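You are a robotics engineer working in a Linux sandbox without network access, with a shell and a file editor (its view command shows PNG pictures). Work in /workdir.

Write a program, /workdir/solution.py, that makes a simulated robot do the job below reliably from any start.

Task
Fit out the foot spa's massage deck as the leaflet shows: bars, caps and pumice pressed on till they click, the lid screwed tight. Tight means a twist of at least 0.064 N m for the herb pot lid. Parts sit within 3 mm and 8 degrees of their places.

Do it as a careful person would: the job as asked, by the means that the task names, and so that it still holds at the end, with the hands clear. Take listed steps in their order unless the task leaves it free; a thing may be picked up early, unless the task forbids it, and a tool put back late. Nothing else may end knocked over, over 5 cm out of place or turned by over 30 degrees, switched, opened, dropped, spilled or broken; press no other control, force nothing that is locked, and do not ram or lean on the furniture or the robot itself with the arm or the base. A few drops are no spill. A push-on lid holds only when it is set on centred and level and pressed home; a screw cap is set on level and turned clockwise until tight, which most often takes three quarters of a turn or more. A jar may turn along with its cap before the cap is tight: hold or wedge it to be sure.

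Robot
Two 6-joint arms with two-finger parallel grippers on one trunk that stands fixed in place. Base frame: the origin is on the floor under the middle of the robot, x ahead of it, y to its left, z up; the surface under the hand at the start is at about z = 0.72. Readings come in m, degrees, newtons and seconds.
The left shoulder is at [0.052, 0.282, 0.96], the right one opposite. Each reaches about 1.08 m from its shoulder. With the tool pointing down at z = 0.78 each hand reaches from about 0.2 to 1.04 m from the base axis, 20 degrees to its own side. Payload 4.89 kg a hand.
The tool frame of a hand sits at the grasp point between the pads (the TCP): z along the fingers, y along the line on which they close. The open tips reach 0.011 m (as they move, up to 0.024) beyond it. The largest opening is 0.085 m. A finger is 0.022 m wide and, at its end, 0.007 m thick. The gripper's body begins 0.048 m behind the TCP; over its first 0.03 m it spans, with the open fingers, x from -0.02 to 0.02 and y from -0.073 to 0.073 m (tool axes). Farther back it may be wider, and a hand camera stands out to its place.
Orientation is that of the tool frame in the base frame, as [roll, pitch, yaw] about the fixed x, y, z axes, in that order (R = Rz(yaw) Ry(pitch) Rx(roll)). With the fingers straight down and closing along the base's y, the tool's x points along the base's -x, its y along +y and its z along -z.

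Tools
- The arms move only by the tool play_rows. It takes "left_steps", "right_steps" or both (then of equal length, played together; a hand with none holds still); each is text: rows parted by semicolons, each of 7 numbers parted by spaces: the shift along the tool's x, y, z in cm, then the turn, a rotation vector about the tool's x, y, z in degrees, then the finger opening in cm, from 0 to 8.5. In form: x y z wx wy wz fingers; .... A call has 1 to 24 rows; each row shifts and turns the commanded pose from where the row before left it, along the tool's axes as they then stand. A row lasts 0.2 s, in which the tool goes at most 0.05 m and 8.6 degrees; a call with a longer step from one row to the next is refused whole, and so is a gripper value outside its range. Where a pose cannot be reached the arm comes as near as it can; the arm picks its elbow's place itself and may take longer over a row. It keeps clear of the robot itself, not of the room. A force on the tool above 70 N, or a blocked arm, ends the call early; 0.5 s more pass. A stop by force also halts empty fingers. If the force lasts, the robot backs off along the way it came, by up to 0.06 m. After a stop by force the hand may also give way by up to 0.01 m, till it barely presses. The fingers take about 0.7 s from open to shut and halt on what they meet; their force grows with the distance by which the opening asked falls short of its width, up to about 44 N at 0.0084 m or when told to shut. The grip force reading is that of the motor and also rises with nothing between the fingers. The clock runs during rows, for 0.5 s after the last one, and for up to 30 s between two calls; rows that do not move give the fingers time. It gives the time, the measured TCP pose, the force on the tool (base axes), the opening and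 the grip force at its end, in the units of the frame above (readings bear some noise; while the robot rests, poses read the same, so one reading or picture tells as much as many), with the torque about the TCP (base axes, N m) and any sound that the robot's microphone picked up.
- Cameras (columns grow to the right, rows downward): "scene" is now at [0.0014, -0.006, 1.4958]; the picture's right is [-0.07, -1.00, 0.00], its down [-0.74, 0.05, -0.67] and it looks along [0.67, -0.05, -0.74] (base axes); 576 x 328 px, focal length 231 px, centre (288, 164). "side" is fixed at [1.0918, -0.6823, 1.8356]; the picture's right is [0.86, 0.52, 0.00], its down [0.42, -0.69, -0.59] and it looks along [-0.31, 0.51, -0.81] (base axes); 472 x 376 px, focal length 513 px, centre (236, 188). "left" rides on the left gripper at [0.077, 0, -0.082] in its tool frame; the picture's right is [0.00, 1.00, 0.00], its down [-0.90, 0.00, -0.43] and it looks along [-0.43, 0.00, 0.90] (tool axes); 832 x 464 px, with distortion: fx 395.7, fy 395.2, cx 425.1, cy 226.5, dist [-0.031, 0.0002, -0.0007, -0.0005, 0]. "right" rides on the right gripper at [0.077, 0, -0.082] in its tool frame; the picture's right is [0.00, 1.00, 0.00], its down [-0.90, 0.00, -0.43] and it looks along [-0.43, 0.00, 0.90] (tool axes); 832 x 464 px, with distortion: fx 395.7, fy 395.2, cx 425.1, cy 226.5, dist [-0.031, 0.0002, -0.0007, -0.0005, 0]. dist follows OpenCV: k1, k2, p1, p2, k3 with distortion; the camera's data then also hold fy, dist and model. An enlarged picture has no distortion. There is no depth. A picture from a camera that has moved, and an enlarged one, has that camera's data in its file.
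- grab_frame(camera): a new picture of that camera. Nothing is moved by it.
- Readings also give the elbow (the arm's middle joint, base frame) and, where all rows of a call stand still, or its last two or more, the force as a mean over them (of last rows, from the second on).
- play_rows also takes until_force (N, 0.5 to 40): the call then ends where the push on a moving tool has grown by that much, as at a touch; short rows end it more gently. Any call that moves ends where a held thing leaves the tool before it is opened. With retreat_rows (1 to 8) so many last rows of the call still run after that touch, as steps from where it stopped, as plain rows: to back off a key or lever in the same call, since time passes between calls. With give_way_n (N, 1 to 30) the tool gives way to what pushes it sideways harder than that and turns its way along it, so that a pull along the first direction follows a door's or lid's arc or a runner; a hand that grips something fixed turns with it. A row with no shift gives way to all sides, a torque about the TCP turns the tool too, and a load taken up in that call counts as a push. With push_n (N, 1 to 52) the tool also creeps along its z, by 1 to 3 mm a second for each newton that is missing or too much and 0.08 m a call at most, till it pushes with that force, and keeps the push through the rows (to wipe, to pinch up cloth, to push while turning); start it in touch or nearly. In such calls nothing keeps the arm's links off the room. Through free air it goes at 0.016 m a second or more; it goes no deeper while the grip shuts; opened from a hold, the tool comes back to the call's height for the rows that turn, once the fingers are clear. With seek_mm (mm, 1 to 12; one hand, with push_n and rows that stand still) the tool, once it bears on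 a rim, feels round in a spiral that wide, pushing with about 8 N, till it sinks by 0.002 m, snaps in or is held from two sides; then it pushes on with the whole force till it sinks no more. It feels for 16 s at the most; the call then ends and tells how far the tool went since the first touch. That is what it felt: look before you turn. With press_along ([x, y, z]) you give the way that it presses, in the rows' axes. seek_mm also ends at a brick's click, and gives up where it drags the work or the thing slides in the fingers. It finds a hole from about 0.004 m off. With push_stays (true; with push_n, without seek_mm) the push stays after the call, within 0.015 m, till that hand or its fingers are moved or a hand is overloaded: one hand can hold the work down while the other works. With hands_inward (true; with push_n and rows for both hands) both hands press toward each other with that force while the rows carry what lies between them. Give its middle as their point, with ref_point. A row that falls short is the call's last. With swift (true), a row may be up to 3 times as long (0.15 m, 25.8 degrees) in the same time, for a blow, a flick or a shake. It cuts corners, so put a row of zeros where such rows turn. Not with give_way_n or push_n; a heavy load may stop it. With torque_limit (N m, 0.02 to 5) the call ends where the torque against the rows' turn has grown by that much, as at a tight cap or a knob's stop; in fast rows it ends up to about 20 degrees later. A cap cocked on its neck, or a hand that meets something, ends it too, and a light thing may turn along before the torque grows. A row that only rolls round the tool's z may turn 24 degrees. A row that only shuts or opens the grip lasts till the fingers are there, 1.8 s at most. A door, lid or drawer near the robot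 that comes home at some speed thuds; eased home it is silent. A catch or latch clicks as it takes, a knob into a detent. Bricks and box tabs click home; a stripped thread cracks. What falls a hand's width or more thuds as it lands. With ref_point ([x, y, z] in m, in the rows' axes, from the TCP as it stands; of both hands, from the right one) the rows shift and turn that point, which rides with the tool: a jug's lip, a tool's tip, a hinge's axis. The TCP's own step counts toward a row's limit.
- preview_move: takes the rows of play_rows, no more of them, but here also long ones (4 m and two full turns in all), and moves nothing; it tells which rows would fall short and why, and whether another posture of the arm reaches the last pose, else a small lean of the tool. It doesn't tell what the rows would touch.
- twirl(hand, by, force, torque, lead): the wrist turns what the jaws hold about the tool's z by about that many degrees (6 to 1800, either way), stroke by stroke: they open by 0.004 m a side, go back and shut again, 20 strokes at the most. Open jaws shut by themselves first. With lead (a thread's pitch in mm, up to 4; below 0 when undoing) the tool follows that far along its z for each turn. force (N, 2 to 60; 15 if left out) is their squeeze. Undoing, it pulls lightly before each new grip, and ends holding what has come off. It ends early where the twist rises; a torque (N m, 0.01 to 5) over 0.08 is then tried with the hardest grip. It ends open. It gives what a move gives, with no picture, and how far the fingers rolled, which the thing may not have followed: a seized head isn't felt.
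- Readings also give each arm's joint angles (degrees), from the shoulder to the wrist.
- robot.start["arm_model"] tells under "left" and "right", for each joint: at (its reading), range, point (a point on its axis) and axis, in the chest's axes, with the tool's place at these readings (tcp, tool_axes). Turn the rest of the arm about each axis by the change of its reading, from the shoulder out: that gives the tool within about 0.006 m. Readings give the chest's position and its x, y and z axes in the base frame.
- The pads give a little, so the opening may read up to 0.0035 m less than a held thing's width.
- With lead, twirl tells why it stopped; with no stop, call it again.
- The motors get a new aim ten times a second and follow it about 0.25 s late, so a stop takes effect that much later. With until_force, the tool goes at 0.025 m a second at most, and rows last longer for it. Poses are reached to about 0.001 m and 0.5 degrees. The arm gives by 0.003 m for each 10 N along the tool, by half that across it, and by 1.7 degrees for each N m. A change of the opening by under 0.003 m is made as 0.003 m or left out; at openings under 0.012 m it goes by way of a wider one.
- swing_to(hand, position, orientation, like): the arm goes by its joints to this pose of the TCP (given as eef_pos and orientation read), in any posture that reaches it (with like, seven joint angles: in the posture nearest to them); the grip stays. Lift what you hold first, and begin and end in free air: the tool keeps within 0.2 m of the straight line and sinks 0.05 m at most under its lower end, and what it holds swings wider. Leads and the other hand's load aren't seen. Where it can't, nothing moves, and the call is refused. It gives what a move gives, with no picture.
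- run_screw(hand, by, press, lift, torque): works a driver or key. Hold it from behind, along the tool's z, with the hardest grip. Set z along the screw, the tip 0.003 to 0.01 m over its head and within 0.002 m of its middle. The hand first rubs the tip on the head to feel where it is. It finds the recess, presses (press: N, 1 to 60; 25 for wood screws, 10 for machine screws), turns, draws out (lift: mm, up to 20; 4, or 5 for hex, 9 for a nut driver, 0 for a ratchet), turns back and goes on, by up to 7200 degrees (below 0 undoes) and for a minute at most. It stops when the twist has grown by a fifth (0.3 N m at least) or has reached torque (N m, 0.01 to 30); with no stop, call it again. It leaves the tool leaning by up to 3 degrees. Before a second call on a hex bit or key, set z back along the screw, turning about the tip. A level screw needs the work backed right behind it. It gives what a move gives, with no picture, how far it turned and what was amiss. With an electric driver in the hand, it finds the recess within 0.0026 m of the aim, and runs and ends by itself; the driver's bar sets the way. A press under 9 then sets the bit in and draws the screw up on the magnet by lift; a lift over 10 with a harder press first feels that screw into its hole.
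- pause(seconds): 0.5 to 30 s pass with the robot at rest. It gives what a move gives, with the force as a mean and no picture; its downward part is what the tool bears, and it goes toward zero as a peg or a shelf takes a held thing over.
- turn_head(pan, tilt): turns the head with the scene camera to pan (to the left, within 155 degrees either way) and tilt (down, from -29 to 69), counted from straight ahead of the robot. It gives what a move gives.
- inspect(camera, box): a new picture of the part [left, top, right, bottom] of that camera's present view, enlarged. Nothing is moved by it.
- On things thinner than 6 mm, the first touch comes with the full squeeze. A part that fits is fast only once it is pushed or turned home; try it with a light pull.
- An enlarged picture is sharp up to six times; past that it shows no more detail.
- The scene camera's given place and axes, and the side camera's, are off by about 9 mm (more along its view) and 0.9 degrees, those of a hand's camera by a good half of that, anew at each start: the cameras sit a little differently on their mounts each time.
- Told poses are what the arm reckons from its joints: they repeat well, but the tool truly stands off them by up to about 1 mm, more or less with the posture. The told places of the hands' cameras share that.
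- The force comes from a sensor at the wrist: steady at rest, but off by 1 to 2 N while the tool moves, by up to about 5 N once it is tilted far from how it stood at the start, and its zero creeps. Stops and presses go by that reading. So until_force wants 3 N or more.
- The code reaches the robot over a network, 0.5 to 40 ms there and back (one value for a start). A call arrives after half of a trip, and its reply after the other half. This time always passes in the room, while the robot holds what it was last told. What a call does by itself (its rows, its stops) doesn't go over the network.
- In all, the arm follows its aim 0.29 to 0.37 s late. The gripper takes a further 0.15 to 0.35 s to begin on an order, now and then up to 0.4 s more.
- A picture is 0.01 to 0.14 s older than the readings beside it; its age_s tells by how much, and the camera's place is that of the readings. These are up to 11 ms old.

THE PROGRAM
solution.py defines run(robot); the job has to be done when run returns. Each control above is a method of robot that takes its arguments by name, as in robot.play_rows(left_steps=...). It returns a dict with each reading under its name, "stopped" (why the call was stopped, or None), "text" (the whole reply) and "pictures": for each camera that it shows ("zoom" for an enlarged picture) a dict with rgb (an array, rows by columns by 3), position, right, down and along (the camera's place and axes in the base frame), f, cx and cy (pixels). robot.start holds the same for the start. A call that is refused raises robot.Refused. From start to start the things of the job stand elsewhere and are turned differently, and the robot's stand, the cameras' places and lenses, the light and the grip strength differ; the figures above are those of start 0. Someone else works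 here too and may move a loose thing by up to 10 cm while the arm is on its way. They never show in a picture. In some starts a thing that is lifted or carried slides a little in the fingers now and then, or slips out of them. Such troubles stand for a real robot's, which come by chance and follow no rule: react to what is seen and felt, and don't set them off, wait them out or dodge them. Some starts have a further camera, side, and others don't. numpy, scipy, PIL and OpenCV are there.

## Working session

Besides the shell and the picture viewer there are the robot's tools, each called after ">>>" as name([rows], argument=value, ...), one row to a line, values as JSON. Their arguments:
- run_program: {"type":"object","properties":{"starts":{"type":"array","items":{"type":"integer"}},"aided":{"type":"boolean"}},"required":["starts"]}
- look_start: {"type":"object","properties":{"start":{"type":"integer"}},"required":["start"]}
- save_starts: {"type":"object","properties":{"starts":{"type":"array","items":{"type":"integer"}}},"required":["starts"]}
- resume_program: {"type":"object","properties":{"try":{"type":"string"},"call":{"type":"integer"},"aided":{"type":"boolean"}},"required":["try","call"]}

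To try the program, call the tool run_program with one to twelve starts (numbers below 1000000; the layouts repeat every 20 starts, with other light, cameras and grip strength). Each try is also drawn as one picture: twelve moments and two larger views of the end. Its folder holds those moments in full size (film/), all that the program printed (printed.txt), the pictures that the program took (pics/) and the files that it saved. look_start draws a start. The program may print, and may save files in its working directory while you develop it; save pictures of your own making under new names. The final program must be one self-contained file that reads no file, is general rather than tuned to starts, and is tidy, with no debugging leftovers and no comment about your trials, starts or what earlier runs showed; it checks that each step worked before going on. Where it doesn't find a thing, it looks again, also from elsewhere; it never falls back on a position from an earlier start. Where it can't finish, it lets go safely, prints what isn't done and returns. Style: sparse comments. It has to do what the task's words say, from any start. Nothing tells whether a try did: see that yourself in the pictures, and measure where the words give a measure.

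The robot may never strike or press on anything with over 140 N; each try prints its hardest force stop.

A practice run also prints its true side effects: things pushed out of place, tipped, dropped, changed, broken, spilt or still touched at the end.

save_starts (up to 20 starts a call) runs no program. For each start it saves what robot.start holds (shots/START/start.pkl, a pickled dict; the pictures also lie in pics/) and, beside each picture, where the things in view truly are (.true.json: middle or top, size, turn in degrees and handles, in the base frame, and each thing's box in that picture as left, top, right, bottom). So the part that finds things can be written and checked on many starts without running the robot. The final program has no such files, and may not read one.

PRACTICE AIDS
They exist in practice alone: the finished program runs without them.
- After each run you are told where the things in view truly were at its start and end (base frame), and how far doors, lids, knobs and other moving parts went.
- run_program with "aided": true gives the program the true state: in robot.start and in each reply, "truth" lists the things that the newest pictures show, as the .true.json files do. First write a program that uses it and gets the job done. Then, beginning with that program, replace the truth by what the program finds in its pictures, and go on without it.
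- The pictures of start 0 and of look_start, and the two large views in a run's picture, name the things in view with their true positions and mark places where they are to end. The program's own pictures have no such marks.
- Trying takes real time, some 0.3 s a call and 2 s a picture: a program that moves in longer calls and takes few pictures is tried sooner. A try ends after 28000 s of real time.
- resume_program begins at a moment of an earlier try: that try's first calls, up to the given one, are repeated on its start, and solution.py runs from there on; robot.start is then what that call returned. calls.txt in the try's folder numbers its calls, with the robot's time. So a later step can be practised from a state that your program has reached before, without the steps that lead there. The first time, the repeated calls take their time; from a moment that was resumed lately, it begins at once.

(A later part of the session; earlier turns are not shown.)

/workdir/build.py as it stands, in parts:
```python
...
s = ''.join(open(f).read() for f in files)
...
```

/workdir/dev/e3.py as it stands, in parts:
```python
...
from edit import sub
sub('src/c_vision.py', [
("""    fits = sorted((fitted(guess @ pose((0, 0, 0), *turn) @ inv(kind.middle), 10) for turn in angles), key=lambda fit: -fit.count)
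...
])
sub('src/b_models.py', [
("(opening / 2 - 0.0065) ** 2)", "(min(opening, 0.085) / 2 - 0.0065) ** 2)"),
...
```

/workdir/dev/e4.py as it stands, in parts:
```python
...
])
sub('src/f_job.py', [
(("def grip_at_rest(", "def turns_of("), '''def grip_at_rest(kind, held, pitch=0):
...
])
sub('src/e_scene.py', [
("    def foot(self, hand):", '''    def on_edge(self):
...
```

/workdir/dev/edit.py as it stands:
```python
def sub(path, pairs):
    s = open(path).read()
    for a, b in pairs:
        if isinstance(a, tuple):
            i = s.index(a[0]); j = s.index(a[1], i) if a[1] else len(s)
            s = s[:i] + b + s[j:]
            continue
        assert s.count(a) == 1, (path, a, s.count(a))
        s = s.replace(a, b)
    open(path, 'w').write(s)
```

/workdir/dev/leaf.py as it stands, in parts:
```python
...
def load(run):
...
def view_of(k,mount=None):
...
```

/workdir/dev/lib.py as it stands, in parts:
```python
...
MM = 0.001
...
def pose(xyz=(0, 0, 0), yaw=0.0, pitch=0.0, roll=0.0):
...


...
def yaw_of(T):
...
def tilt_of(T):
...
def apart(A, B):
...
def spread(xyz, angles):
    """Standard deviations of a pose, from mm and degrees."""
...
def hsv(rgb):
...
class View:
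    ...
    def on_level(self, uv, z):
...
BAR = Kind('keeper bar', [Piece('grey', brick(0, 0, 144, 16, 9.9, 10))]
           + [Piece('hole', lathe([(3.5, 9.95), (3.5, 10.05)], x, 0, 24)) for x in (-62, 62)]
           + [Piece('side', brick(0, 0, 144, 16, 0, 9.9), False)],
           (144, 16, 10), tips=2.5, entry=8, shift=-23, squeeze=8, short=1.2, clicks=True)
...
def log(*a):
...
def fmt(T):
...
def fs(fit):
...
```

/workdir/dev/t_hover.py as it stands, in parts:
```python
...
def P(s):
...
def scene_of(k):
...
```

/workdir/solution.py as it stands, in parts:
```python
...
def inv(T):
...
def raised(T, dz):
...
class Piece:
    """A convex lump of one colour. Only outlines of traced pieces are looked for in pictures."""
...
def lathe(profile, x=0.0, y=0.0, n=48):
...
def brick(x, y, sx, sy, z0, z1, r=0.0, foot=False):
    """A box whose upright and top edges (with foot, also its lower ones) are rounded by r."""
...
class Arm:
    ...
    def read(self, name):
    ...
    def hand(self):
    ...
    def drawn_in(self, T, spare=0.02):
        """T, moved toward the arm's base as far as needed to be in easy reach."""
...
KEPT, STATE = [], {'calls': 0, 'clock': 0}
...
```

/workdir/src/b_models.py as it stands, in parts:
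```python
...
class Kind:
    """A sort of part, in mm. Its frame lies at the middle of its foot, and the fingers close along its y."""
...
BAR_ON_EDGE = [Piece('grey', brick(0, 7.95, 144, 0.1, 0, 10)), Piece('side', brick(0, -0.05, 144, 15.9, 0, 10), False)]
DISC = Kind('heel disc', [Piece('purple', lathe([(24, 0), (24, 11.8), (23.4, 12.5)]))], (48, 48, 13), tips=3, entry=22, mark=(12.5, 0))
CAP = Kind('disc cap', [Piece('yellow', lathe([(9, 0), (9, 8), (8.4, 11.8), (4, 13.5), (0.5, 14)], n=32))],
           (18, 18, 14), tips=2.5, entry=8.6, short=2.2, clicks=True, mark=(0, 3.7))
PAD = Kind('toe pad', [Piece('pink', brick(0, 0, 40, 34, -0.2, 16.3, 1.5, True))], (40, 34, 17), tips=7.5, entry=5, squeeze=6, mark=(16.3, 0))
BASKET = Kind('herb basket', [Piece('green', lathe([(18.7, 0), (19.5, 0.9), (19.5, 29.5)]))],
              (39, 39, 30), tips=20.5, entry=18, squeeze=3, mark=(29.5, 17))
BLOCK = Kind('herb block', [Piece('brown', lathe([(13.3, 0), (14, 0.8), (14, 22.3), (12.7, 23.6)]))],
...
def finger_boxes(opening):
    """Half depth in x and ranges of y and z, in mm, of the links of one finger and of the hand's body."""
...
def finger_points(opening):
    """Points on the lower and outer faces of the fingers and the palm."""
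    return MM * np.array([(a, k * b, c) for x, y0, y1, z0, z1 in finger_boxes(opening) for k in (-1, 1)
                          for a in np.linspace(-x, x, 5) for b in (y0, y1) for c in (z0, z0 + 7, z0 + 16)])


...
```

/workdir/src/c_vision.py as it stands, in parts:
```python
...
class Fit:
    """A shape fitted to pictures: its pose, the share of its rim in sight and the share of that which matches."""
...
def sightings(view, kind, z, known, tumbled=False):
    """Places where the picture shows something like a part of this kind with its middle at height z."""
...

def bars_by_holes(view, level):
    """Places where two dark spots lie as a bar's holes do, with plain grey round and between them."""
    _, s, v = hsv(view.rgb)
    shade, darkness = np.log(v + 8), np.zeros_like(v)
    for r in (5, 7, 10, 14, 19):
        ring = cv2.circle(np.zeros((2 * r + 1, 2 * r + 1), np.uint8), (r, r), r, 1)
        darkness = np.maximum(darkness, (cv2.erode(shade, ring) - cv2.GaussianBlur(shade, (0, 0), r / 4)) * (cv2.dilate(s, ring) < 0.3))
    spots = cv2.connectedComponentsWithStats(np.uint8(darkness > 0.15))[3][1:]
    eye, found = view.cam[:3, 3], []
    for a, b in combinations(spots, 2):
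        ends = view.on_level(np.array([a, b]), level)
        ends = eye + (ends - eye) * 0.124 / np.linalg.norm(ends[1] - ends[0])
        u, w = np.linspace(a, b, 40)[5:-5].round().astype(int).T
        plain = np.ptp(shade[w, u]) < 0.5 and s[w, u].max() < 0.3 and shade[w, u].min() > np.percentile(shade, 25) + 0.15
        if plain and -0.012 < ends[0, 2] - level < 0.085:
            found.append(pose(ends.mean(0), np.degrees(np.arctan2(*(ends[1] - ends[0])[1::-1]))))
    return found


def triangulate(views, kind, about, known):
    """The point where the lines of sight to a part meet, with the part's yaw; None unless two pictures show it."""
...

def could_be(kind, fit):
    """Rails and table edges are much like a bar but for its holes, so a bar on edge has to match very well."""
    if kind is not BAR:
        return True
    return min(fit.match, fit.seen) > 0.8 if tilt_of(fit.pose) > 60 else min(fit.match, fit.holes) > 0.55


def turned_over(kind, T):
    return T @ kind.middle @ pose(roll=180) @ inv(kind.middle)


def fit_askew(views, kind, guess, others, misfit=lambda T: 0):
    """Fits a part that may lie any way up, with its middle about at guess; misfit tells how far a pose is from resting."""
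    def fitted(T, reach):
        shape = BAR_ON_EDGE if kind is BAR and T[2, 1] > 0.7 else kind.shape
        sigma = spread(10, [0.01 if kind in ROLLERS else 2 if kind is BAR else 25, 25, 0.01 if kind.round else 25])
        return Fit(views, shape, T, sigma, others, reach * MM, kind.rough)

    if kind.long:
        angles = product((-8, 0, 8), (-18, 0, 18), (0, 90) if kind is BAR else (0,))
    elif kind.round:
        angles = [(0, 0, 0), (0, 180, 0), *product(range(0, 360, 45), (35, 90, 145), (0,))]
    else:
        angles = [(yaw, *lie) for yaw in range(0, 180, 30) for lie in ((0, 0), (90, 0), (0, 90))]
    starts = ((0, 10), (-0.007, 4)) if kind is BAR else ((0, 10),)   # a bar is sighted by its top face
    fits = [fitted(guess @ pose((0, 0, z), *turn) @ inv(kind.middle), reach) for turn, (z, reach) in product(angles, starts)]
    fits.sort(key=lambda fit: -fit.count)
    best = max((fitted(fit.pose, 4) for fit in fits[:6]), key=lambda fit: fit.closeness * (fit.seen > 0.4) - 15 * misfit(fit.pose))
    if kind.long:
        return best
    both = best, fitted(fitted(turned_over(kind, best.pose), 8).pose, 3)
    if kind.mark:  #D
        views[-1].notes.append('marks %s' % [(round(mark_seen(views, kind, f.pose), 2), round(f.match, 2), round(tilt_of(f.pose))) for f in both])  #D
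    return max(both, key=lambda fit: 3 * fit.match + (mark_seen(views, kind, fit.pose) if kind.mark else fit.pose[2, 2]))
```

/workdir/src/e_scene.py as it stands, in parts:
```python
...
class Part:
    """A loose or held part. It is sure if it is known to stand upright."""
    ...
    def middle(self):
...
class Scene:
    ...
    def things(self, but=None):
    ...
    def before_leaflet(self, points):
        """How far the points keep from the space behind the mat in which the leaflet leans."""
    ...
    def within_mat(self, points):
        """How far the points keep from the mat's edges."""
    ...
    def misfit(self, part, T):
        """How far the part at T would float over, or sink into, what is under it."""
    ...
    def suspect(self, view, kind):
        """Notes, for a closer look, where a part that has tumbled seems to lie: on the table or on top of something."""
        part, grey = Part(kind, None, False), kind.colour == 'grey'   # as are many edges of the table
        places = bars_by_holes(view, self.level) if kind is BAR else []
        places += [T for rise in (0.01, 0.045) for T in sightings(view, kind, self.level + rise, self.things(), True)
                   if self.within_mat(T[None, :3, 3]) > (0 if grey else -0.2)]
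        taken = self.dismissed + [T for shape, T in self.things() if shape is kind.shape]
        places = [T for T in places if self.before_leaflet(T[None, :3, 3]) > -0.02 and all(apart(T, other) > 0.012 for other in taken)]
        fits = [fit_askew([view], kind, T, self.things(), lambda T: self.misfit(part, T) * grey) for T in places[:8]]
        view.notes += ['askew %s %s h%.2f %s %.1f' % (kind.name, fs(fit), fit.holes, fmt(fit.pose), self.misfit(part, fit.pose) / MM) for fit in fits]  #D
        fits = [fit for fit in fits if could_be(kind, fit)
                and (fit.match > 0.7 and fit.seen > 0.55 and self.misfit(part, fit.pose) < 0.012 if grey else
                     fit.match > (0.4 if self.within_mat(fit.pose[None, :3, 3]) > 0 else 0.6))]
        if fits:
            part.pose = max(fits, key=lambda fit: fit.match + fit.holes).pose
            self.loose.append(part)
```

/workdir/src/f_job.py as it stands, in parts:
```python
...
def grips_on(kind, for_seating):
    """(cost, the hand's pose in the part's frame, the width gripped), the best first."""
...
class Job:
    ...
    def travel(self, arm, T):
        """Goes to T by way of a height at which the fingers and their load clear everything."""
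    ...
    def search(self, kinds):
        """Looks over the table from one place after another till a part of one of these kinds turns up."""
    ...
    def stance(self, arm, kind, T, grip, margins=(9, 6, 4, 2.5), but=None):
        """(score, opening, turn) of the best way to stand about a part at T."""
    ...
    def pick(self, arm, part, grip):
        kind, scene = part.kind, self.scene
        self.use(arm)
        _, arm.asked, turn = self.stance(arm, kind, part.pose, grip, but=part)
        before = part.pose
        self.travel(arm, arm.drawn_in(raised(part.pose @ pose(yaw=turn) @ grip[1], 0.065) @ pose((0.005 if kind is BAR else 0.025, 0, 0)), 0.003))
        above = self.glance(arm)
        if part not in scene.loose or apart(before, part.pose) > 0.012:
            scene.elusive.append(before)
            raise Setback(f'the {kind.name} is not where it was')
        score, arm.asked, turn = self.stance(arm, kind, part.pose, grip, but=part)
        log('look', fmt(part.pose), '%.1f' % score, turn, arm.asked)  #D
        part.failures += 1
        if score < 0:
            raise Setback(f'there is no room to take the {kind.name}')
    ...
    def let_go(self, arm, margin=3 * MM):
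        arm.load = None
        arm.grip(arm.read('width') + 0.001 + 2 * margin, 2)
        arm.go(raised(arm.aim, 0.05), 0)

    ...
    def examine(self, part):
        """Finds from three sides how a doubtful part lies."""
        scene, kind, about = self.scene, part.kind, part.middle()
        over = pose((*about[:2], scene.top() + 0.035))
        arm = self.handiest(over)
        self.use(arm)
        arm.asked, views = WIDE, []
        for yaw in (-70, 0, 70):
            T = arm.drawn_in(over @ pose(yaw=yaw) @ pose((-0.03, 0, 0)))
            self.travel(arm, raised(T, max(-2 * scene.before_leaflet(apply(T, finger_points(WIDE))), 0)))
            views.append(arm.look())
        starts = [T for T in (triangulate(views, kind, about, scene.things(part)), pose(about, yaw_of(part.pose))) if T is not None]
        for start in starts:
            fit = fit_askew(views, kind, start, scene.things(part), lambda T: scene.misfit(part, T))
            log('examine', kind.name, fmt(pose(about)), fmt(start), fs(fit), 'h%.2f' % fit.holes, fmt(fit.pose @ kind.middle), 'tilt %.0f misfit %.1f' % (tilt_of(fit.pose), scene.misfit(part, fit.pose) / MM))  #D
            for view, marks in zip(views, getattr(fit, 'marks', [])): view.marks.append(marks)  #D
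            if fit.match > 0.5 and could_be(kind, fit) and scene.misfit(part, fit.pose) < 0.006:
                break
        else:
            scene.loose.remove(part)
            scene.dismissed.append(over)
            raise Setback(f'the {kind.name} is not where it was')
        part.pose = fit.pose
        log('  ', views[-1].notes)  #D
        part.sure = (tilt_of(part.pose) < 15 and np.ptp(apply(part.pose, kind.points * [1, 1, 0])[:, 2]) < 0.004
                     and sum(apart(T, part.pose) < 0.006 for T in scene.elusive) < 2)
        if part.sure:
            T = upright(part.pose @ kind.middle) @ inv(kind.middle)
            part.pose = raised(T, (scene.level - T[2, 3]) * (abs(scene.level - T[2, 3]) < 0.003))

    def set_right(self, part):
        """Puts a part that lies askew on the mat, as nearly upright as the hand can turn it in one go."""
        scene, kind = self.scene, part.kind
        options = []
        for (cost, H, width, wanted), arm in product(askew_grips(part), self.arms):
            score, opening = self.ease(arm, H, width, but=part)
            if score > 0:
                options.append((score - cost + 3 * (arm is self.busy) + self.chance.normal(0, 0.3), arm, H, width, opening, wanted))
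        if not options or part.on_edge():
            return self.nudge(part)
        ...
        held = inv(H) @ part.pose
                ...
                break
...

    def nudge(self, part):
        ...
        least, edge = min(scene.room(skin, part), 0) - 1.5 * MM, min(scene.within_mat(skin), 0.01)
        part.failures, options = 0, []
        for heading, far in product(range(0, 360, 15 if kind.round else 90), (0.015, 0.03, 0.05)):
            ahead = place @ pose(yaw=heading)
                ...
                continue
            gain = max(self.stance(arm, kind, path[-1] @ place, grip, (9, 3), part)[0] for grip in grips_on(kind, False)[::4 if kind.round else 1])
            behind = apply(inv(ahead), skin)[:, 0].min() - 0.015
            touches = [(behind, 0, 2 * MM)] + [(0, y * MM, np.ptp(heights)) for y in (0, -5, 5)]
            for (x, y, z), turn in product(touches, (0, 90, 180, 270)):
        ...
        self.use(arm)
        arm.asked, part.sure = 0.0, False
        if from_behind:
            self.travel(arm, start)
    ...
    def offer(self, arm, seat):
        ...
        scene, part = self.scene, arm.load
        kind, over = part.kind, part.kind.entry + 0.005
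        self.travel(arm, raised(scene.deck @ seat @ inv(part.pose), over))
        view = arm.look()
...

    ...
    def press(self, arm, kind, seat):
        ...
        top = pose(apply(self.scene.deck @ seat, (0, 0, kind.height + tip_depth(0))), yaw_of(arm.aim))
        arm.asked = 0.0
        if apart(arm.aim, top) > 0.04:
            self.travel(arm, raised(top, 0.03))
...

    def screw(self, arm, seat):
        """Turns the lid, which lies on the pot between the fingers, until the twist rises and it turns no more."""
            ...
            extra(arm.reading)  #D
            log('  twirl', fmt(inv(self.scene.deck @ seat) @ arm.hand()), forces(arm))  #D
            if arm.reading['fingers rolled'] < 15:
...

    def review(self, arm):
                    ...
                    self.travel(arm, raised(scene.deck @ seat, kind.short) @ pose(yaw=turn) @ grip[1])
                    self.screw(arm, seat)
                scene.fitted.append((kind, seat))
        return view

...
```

```bash
cd /workdir && cat > /tmp/e1.py <<'EOF'
import sys; sys.path.insert(0,'dev')
from edit import sub
sub('src/c_vision.py', [
(("def bars_by_holes(", "    _, s, v = hsv(view.rgb)"), '''def bars_by_holes(view, z):
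    """Poses about at height z where two dark spots lie as a bar's holes do, with plain grey round and between them."""
'''),
("view.on_level(np.array([a, b]), level)", "view.on_level(np.array([a, b]), z)"),
("""        if plain and -0.012 < ends[0, 2] - level < 0.085:
            found.append(pose(ends.mean(0), np.degrees""", """        if plain and abs(ends[0, 2] - z) < 0.05:
            found.append(pose(ends.mean(0) - [0, 0, BAR.height], np.degrees"""),
(("def could_be(", "def turned_over("), '''def borne_out(kind, fit, least=0.5):
    """Whether a fit shows a part. But for its holes, rails and table edges are much like a bar."""
    if kind is BAR:
        return min(fit.match, fit.seen) > 0.85 if tilt_of(fit.pose) > 60 else min(fit.match, fit.seen, fit.holes) > 0.5
    return fit.match > least


'''),
("""    fits.sort(key=lambda fit: -fit.count)
    best = max((fitted(fit.pose, 4) for fit in fits[:6]), key=lambda fit: fit.closeness * (fit.seen > 0.4) - 15 * misfit(fit.pose))
""", """    poses = [fit.pose for fit in sorted(fits, key=lambda fit: -fit.count)[:6]]
    poses += [T for view in views if kind is BAR for T in bars_by_holes(view, guess[2, 3]) if apart(T, guess) < 0.03]
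    best = max((fitted(T, 4) for T in poses), key=lambda fit: (fit.closeness + 0.2 * fit.holes) * (fit.seen > 0.4) - 15 * misfit(fit.pose))
"""),
])
sub('src/e_scene.py', [
(("        part, grey = Part(kind, None, False)", None), '''        part, grey, things = Part(kind, None, False), kind.colour == 'grey', self.things()
        taken = self.dismissed + [T for shape, T in things if shape is kind.shape]

        def fresh(places):
            return [T for T in places if self.before_leaflet(T[None, :3, 3]) > -0.02 and all(apart(T, other) > 0.015 for other in taken)]

        def likely(fit):
            if grey:
                return borne_out(kind, fit, 0.7) and fit.seen > 0.55 and self.misfit(part, fit.pose) < 0.012
            return fit.match > (0.4 if self.within_mat(fit.pose[None, :3, 3]) > 0 else 0.6)

        places = fresh(T for rise in (0.01, 0.045) for T in sightings(view, kind, self.level + rise, things, True)
                       if self.within_mat(T[None, :3, 3]) > (0 if grey else -0.2))
        fits = [fit_askew([view], kind, T, things, lambda T: self.misfit(part, T) * grey) for T in places[:6]]
        if kind is BAR:
            fits += [Fit([view], kind.shape, T, spread([4, 4, 10], [0.01, 3, 3]), things) for T in fresh(bars_by_holes(view, self.level + 0.035))]
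        view.notes += ['askew %s %s h%.2f %s %.1f' % (kind.name, fs(fit), fit.holes, fmt(fit.pose), self.misfit(part, fit.pose) / MM) for fit in fits]  #D
        best = max(filter(likely, fits), key=lambda fit: fit.match + fit.holes, default=None)
        if best:
            part.pose = best.pose
            self.loose.append(part)
'''),
])
sub('src/f_job.py', [
("            if fit.match > 0.5 and could_be(kind, fit) and scene.misfit", "            if borne_out(kind, fit) and scene.misfit"),
])
EOF
python3 /tmp/e1.py && python3 build.py && python3 dev/t_holes.py | cut -c1-200 && cat > dev/t_ex3.py <<'EOF'
import sys,glob; sys.path.insert(0,'dev')
from t_stuck import *
for f in sorted(glob.glob('runs/02[34]*/log.txt')+glob.glob('runs/015*/log.txt')):
    run=f[:-8]; K=None; seen=set()
    for l in open(f):
        m=re.match(r'\[ *\d+ c\d+ #(\d+)\] examine keeper bar (\(.*?\)) (\(.*?\)) (m\S+ s\S+)',l)
        if not m or m.group(1) in seen or len(seen)>3: continue
        seen.add(m.group(1)); K=K or load(run); i=int(m.group(1)); s=scene_of(K[i]); about=P(m.group(2))
        p=min((p for p in s.loose if p.kind is BAR),key=lambda p:np.linalg.norm(p.middle()-about[:3,3]))
        vs=[view_of(K[j]) for j in (i-2,i-1,i)]; out=''
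        for st in [T for T in (triangulate(vs,BAR,p.middle(),s.things(p)),pose(p.middle(),yaw_of(p.pose))) if T is not None]:
            fit=fit_askew(vs,BAR,st,s.things(p),lambda T:s.misfit(p,T)); ok=borne_out(BAR,fit) and s.misfit(p,fit.pose)<0.006
            out+=' | %s %s h%.2f %s mis %.1f'%('OK' if ok else 'no',fs(fit)[:11],fit.holes,fmt(fit.pose@BAR.middle),s.misfit(p,fit.pose)/MM)
            if ok: break
        print(run[5:],i,m.group(4),out,flush=True)
EOF
timeout 560 python3 dev/t_ex3.py | cut -c1-230
```

```text
024_start16 51 2 ['  no: m0.66 s1.00 r0.10 h0.32 (667.0 39.7 784.3 | 0.0 7.1 -41.9) 3.8'] 1.4s
024_start16 52 2 ['m0.93 s1.00 r0.07 h1.00 (670.2 37.9 769.4 | 0.0 -2.9 -42.5) 1.2'] 1.2s
024_start16 56 3 ['m0.86 s0.64 r0.08 h0.69 (661.2 49.8 755.7 | -0.0 1.6 137.6) 10.1'] 2.2s
024_start16 57 4 ['m0.91 s1.00 r0.08 h1.00 (670.0 37.7 769.3 | 0.0 -3.3 -42.6) 1.0'] 2.4s
024_start11 65 3 [] 2.9s
024_start11 66 3 [] 1.4s
024_start11 73 3 ['m0.54 s1.00 r0.05 h0.65 (557.6 -209.8 712.9 | 0.0 -0.6 96.3) 8.6'] 2.1s
024_start11 74 0 [] 0.3s
024_start11 79 7 ['  no: m0.57 s0.36 r0.02 h1.00 (877.6 -309.7 739.7 | -0.6 -8.4 5.5) 5.7'] 4.6s
024_start11 84 3 ['  no: m0.11 s0.97 r0.41 h0.33 (561.1 -70.5 760.6 | -0.1 2.6 -73.0) 20.0'] 1.5s
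024_start11 85 2 [] 1.3s
024_start11 86 0 [] 0.4s
024_start11 87 4 ['m0.60 s1.00 r0.50 h0.68 (564.5 -213.8 736.9 | -0.0 -0.7 -81.0) 6.9'] 2.6s
024_start11 88 0 [] 0.3s
024_start11 89 0 [] 0.2s
024_start11 90 2 [] 2.0s
023_start13 62 5 ['m0.92 s1.00 r0.05 h0.68 (638.5 -200.0 779.6 | 0.2 0.7 78.0) 3.8'] 4.0s
023_start13 63 6 ['m0.88 s1.00 r0.05 h1.00 (638.1 -195.6 772.9 | -0.0 -1.1 77.4) 1.0'] 4.8s
023_start13 67 2 ['m0.91 s1.00 r0.10 h0.69 (636.9 -198.1 776.6 | -0.0 -0.7 77.5) 2.4'] 1.4s
023_start13 68 7 ['m0.86 s1.00 r0.06 h1.00 (638.2 -196.0 773.1 | -0.0 -1.0 77.3) 1.3'] 4.8s
023_start13 72 0 [] 0.3s
023_start13 73 6 ['m0.87 s1.00 r0.06 h1.00 (637.9 -195.6 773.2 | -0.0 -0.8 77.2) 1.2'] 4.9s
023_start13 76 3 [] 3.0s
023_start13 77 5 ['m0.85 s1.00 r0.06 h1.00 (638.1 -195.2 773.0 | -0.0 -1.3 76.2) 0.7'] 3.8s
015_start7 61 7 ['m0.96 s1.00 r0.05 h1.00 (605.0 -26.1 769.3 | 0.5 -0.8 -90.0) 3.1'] 5.3s
015_start7 62 5 ['m0.99 s1.00 r0.06 h0.96 (606.0 -24.5 771.1 | 0.1 0.3 89.7) 1.1'] 3.2s
015_start7 86 0 [] 0.3s
015_start7 87 5 ['m0.99 s1.00 r0.04 h0.96 (605.2 -24.6 772.2 | 1.3 -0.8 89.9) 0.2'] 2.3s
015_start7 88 2 [] 2.0s
015_start4 48 2 ['m1.00 s1.00 r0.04 h1.00 (520.9 -85.5 730.3 | -0.7 0.6 -88.3) 0.9'] 2.4s
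015_start4 49 3 [] 3.1s
015_start4 53 3 ['m1.00 s1.00 r0.06 h1.00 (520.1 -85.0 731.8 | 0.3 1.6 -87.8) 0.8', 'm1.00 s1.00 r0.06 h1.00 (520.1 -85.0 731.8 | 0.3 1.6 -87.8) 0.8'] 3.3s
015_start4 54 2 [] 2.3s
015_start3 62 m1.00 s1.00  | OK m1.00 s1.00 h1.00 (403.9 16.6 733.3 | 1.1 0.1 86.9) mis 0.6
015_start3 69 m1.00 s1.00  | OK m1.00 s1.00 h1.00 (443.0 41.7 733.2 | 1.0 0.0 53.3) mis 0.7
015_start4 45 m0.98 s0.98  | OK m0.98 s0.98 h1.00 (520.5 -86.1 733.5 | -1.0 0.1 92.0) mis 0.8
015_start4 52 m0.76 s0.90  | OK m0.96 s0.98 h0.00 (501.7 -96.1 736.4 | 88.6 0.1 91.4) mis 0.9
015_start4 57 m0.71 s0.85  | OK m0.99 s0.95 h0.00 (502.0 -96.3 735.9 | 88.6 0.2 91.3) mis 1.6
015_start4 62 m0.77 s0.91  | OK m0.97 s0.98 h0.00 (501.8 -96.0 736.5 | 88.4 0.1 91.4) mis 0.9
015_start7 51 m0.99 s1.00  | OK m0.99 s1.00 h1.00 (527.0 145.8 732.6 | 0.3 0.1 92.5) mis 1.0
015_start7 58 m0.96 s1.00  | OK m0.96 s1.00 h0.95 (450.6 -115.0 733.5 | -1.2 -0.3 -89.4) mis 0.4
015_start7 93 m0.49 s0.94  | no m0.47 s0.95 h0.00 (861.8 -125.3 697.7 | 90.5 0.0 87.6) mis 86.8 | no m0.48 s1.00 h0.00 (844.7 -155.2 717.8 | 93.4 -0.1 87.7) mis 57.7
015_start7 98 m0.91 s0.97  | no m0.49 s1.00 h0.00 (861.9 -134.5 700.6 | 103.3 0.4 87.3) mis 84.4 | no m0.10 s0.86 h0.26 (796.3 -143.7 737.3 | 1.8 20.1 161.6) mis 43.1
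023_start10 53 m1.00 s0.99  | OK m1.00 s0.99 h1.00 (632.2 73.8 732.7 | -0.1 -0.0 -88.7) mis 0.8
023_start10 60 m0.99 s0.99  | OK m0.99 s0.99 h1.00 (600.8 -162.9 732.6 | 0.4 0.1 90.4) mis 1.0
023_start10 67 m0.99 s0.99  | OK m0.99 s0.99 h1.00 (606.6 -159.2 732.5 | 0.4 0.1 86.7) mis 1.0
023_start13 59 m0.97 s1.00  | OK m0.97 s1.00 h1.00 (451.7 -134.2 732.7 | 0.6 -0.1 91.0) mis 1.0
023_start13 71 m0.41 s0.93  | no m0.41 s0.93 h0.03 (411.6 -155.6 719.5 | 0.1 -0.2 89.9) mis 6.3 | no m0.41 s0.93 h0.09 (505.4 -186.3 807.9 | 5.2 1.7 88.4) mis 20.0
023_start13 80 m1.00 s1.00  | OK m1.00 s1.00 h1.00 (504.3 -134.9 733.1 | 0.9 -0.1 91.6) mis 0.7
023_start13 83 m0.41 s0.91  | no m0.41 s0.91 h0.00 (406.8 -22.4 760.8 | 0.6 0.3 89.8) mis 20.0 | no m0.27 s0.97 h0.00 (423.5 -80.4 754.1 | -3.4 -32.0 94.4) mis 9.3
023_start15 45 m0.99 s0.98  | OK m0.99 s0.98 h1.00 (540.7 15.9 732.7 | -1.3 -0.2 -87.7) mis 0.6
023_start15 56 m0.99 s0.99  | OK m0.99 s0.99 h1.00 (599.9 -34.7 732.7 | 1.3 0.1 93.6) mis 0.5
023_start15 63 m0.99 s0.99  | OK m0.99 s0.99 h1.00 (603.1 -31.7 732.4 | 1.0 0.0 91.2) mis 0.7
023_start16 42 m1.00 s0.99  | OK m1.00 s0.99 h1.00 (556.3 61.2 732.7 | 0.7 -0.0 -81.7) mis 0.7
023_start16 53 m0.96 s1.00  | OK m0.96 s1.00 h1.00 (549.6 -114.6 732.2 | 0.9 -0.0 -87.5) mis 1.2
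023_start17 47 m1.00 s1.00  | OK m1.00 s1.00 h1.00 (585.0 -265.2 733.4 | 0.5 0.2 89.7) mis 1.4
023_start17 54 m0.98 s1.00  | OK m0.98 s1.00 h0.96 (584.6 -296.4 734.1 | 0.7 -0.1 89.7) mis 0.5
023_start17 57 m0.98 s1.00  | OK m0.98 s1.00 h0.96 (585.2 -270.5 734.3 | -0.9 -0.1 -90.0) mis 0.3
023_start17 60 m1.00 s1.00  | OK m1.00 s1.00 h1.00 (586.3 -301.7 733.5 | 0.0 0.2 89.7) mis 1.1
024_start11 58 m0.96 s1.00  | OK m0.97 s1.00 h1.00 (603.3 -85.3 732.8 | 0.7 -0.2 91.6) mis 1.1
024_start11 69 m0.82 s0.48  | no m0.82 s0.48 h0.14 (705.3 -253.6 736.8 | 9.6 -1.0 90.2) mis 3.4
024_start11 72 m0.43 s1.00  | no m0.43 s1.00 h0.00 (702.4 -279.5 741.4 | 86.5 -8.4 91.7) mis 6.3
024_start11 77 m0.58 s0.78  | no m0.48 s0.82 h0.13 (704.7 -158.5 788.7 | -1.9 -8.8 93.2) mis 0.5
024_start12 59 m0.99 s1.00  | OK m0.99 s1.00 h1.00 (428.9 -244.8 733.3 | 0.3 -0.1 90.5) mis 0.4
024_start13 46 m0.48 s0.94  | no m0.48 s0.94 h0.00 (744.7 -258.8 757.3 | -6.4 0.1 89.8) mis 3.1
024_start13 51 m0.54 s0.77  | no m0.54 s0.77 h0.00 (559.6 -193.0 767.7 | 4.4 0.3 89.7) mis 5.2
024_start13 58 m0.45 s0.86  | no m0.45 s0.86 h0.02 (768.8 -239.1 753.3 | -6.5 -12.4 97.7) mis 3.6 | OK m0.90 s0.89 h1.00 (710.9 -192.9 778.9 | -2.0 1.7 -108.9) mis 0.4
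024_start13 61 m0.98 s0.99  | OK m0.98 s0.99 h1.00 (505.2 -134.8 732.7 | 0.7 -0.1 91.0) mis 1.0
024_start15 53 m0.99 s0.98  | OK m0.99 s0.98 h1.00 (552.2 -48.9 732.6 | 1.0 0.1 93.2) mis 0.5
024_start15 64 m0.97 s0.99  | OK m0.98 s0.99 h1.00 (639.3 -48.4 732.2 | 1.0 0.2 90.5) mis 0.9
024_start15 71 m1.00 s0.96  | OK m1.00 s0.97 h1.00 (639.1 -48.3 732.5 | 1.3 0.1 90.5) mis 0.6
024_start15 74 m1.00 s0.98  | OK m1.00 s0.98 h1.00 (638.8 -48.3 732.3 | -0.9 -0.2 -89.5) mis 0.9
024_start16 55 m0.76 s0.58  | no m0.76 s0.58 h0.00 (823.9 -5.4 761.3 | 1.2 -0.0 89.8) mis 0.8
024_start18 56 m0.99 s0.99  | OK m0.99 s0.99 h1.00 (569.4 -22.1 733.6 | -0.2 -0.1 -86.3) mis 0.3
024_start18 63 m0.99 s0.99  | OK m0.99 s0.99 h1.00 (499.2 -33.6 733.5 | -0.3 -0.0 -87.5) mis 0.4
024_start18 78 m1.00 s0.99  | OK m1.00 s0.99 h1.00 (569.4 -19.4 733.8 | -0.2 0.0 -85.8) mis 0.1
024_start19 83 m1.00 s1.00  | OK m1.00 s1.00 h1.00 (655.1 16.7 733.5 | 0.4 -0.1 91.1) mis 0.9
024_start19 94 m0.97 s0.99  | OK m0.97 s0.99 h0.93 (622.8 8.9 734.4 | 0.7 -0.1 105.6) mis 0.2
024_start9 49 m0.99 s1.00  | OK m0.99 s1.00 h1.00 (633.6 -72.3 732.6 | -0.7 -0.2 92.0) mis 1.1
024_start9 56 m0.99 s1.00  | OK m0.99 s1.00 h1.00 (551.5 67.7 733.0 | 0.2 -0.1 90.5) mis 0.4
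024_start9 63 m0.99 s0.99  | OK m0.99 s0.99 h1.00 (634.5 -102.2 733.1 | 0.2 0.1 -87.8) mis 0.4
024_start9 66 m0.99 s0.99  | OK m0.99 s0.99 h1.00 (636.3 -152.8 733.1 | 0.0 0.2 -87.8) mis 0.6
```

```bash
cd /workdir && cat > /tmp/e1.py <<'EOF'
import sys; sys.path.insert(0,'dev')
from edit import sub
sub('src/f_job.py', [
("        part.failures, options = 0, []\n", "        part.failures, part.sure, options = 0, False, []\n"),
("        arm.asked, part.sure = 0.0, False\n", "        arm.asked = 0.0\n"),
])
EOF
python3 /tmp/e1.py && cat build.py && python3 build.py --final && wc -l solution.py && cat > dev/lint.py <<'EOF'
import ast,builtins,collections,re
src=open('solution.py').read(); tree=ast.parse(src)
loads=collections.Counter(n.id for n in ast.walk(tree) if isinstance(n,ast.Name) and isinstance(n.ctx,ast.Load))
attrs=collections.Counter(n.attr for n in ast.walk(tree) if isinstance(n,ast.Attribute) and isinstance(n.ctx,ast.Load))
top=set()
for n in tree.body:
    if isinstance(n,(ast.FunctionDef,ast.ClassDef)): top.add(n.name)
    elif isinstance(n,ast.Assign): top|={x.id for t in n.targets for x in ast.walk(t) if isinstance(x,ast.Name)}
    elif isinstance(n,(ast.Import,ast.ImportFrom)): top|={(a.asname or a.name) for a in n.names}
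print('unused top',[t for t in top if not loads[t]])
for c in tree.body:
    if isinstance(c,ast.ClassDef):
        print(c.name,'unused methods',[f.name for f in c.body if isinstance(f,ast.FunctionDef) and not attrs[f.name] and not f.name.startswith('__')])
print('unused attrs',{n.attr for n in ast.walk(tree) if isinstance(n,ast.Attribute) and isinstance(n.ctx,ast.Store) and not attrs[n.attr]})
stored={n.attr for n in ast.walk(tree) if isinstance(n,ast.Attribute) and isinstance(n.ctx,ast.Store)}
funcs=[f for f in tree.body if isinstance(f,ast.FunctionDef)]+[f for c in tree.body if isinstance(c,ast.ClassDef) for f in c.body if isinstance(f,ast.FunctionDef)]
for f in funcs:
    st={n.id for n in ast.walk(f) if isinstance(n,ast.Name) and isinstance(n.ctx,ast.Store)}|{a.arg for g in ast.walk(f) if isinstance(g,ast.arguments) for a in g.args+g.kwonlyargs+[x for x in (g.vararg,g.kwarg) if x]}|{g.name for g in ast.walk(f) if isinstance(g,(ast.FunctionDef,ast.ExceptHandler)) and g is not f}
    ld={n.id for n in ast.walk(f) if isinstance(n,ast.Name) and isinstance(n.ctx,ast.Load)}
    un=st-ld-{'_','self'}; undefined=ld-st-top-set(dir(builtins))
    if un or undefined: print(f.name,'unused',un,'undefined',undefined)
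print('long',[(i+1,len(l)) for i,l in enumerate(src.split('\n')) if len(l)>140])
print('suspicious',[l for l in src.split('\n') if re.search(r'#D|log\(|open\(|notes|marks|truth|STATE',l)])
EOF
python3 dev/lint.py
```

```text
import sys, glob, re
final = '--final' in sys.argv
main = [a for a in sys.argv[1:] if not a.startswith('--')]
files = sorted(glob.glob('/workdir/src/[a-y]_*.py')) + ([] if final else ['/workdir/src/z_debug.py']) + main
s = ''.join(open(f).read() for f in files)
if final: s = ''.join(l for l in s.splitlines(True) if not l.rstrip().endswith('#D'))
compile(s, 'solution.py', 'exec')
open('/workdir/solution.py', 'w').write(s)
if not final: open('/workdir/dev/lib.py', 'w').write(s)
1526 solution.py
unused top ['run']
Piece unused methods []
View unused methods []
Kind unused methods []
Fit unused methods []
Setback unused methods []
Arm unused methods []
Part unused methods []
Scene unused methods []
Job unused methods []
unused attrs set()
finger_points unused {'z1'} undefined set()
set_right unused {'scene'} undefined set()
offer unused {'kind'} undefined set()
screw unused {'seat'} undefined set()
long [(235, 142), (543, 141), (942, 146), (1189, 146), (1327, 147)]
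suspicious ['    step = np.log((vi + 8) / (vo + 8))', '    inner, outer = (np.log(view.sample(uv + k * normals[near]) + 10) for k in (-1, 1))', '        gx, gy = (cv2.Sobel(np.log(view.rgb + 10), -1, *axis) / 8 for axis in ((1, 0), (0, 1)))', '        step = np.log((v + 8) / (cv2.medianBlur(np.uint8(np.clip(v, 0, 255)), 41) + 8.0))', '    shade, darkness = np.log(v + 8), np.zeros_like(v)', '        shade = np.log(view.sample(uv).max(-1) + 8)']
```

```bash
cd /workdir && cat > /tmp/e1.py <<'EOF'
import sys; sys.path.insert(0,'dev')
from edit import sub
sub('src/b_models.py', [("for x, y0, y1, z0, z1 in finger_boxes(opening) for k in (-1, 1)", "for x, y0, y1, z0, _ in finger_boxes(opening) for k in (-1, 1)"),
("""           (18, 18, 14), tips=2.5""", """           (18, 18, 14), tips=2.5"""),
("""DISC = Kind('heel disc', [Piece('purple', lathe([(24, 0), (24, 11.8), (23.4, 12.5)]))], (48, 48, 13), tips=3, entry=22, mark=(12.5, 0))
""", """DISC = Kind('heel disc', [Piece('purple', lathe([(24, 0), (24, 11.8), (23.4, 12.5)]))],
            (48, 48, 13), tips=3, entry=22, mark=(12.5, 0))
"""),
("""PAD = Kind('toe pad', [Piece('pink', brick(0, 0, 40, 34, -0.2, 16.3, 1.5, True))], (40, 34, 17), tips=7.5, entry=5, squeeze=6, mark=(16.3, 0))
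""", """PAD = Kind('toe pad', [Piece('pink', brick(0, 0, 40, 34, -0.2, 16.3, 1.5, True))],
           (40, 34, 17), tips=7.5, entry=5, squeeze=6, mark=(16.3, 0))
"""),
])
sub('src/e_scene.py', [
("""            fits += [Fit([view], kind.shape, T, spread([4, 4, 10], [0.01, 3, 3]), things) for T in fresh(bars_by_holes(view, self.level + 0.035))]
""", """            fits += [Fit([view], kind.shape, T, spread([4, 4, 10], [0.01, 3, 3]), things)
                     for T in fresh(bars_by_holes(view, self.level + 0.035))]
""")])
sub('src/f_job.py', [
("""        scene, kind = self.scene, part.kind
        options = []
        for (cost""", """        kind, options = part.kind, []
        for (cost"""),
("        kind, over = part.kind, part.kind.entry + 0.005\n", "        over = part.kind.entry + 0.005\n"),
("def screw(self, arm, seat):", "def screw(self, arm):"),
("            log('  twirl', fmt(inv(self.scene.deck @ seat) @ arm.hand())", "            log('  twirl', fmt(inv(self.scene.deck) @ arm.hand())"),
("                    self.screw(arm, seat)\n", "                    self.screw(arm)\n"),
("            arm.load = None\n            self.screw(arm, seat)\n", "            arm.load = None\n            self.screw(arm)\n"),
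("""        self.travel(arm, arm.drawn_in(raised(part.pose @ pose(yaw=turn) @ grip[1], 0.065) @ pose((0.005 if kind is BAR else 0.025, 0, 0)), 0.003))
""", """        lookout = raised(part.pose @ pose(yaw=turn) @ grip[1], 0.065) @ pose((0.005 if kind is BAR else 0.025, 0, 0))
        self.travel(arm, arm.drawn_in(lookout, 0.003))
"""),
("""            gain = max(self.stance(arm, kind, path[-1] @ place, grip, (9, 3), part)[0] for grip in grips_on(kind, False)[::4 if kind.round else 1])
""", """            gain = max(self.stance(arm, kind, path[-1] @ place, grip, (9, 3), part)[0]
                       for grip in grips_on(kind, False)[::4 if kind.round else 1])
"""),
])
EOF
python3 /tmp/e1.py && python3 build.py --final && python3 dev/lint.py | grep -v "unused methods \[\]" | cut -c1-200; sed -n '235p;543p' solution.py; grep -n "scene\." <(sed -n '/def set_right/,/def nudge/p' solution.py)
```

```text
unused top ['run']
unused attrs set()
long [(545, 141)]
suspicious ['    step = np.log((vi + 8) / (vo + 8))', '    inner, outer = (np.log(view.sample(uv + k * normals[near]) + 10) for k in (-1, 1))', '        gx, gy = (cv2.Sobel(np.log(view.rgb + 10), -1, 
           (18, 18, 14), tips=2.5, entry=8.6, short=2.2, clicks=True, mark=(0, 3.7))
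        step = np.log((v + 8) / (cv2.medianBlur(np.uint8(np.clip(v, 0, 255)), 41) + 8.0))
```

```bash
cd /workdir && cp solution.py dev/solution_final_a.py && rm -rf src_v025 && cp -r src src_v025
```

```text
(no output)
```

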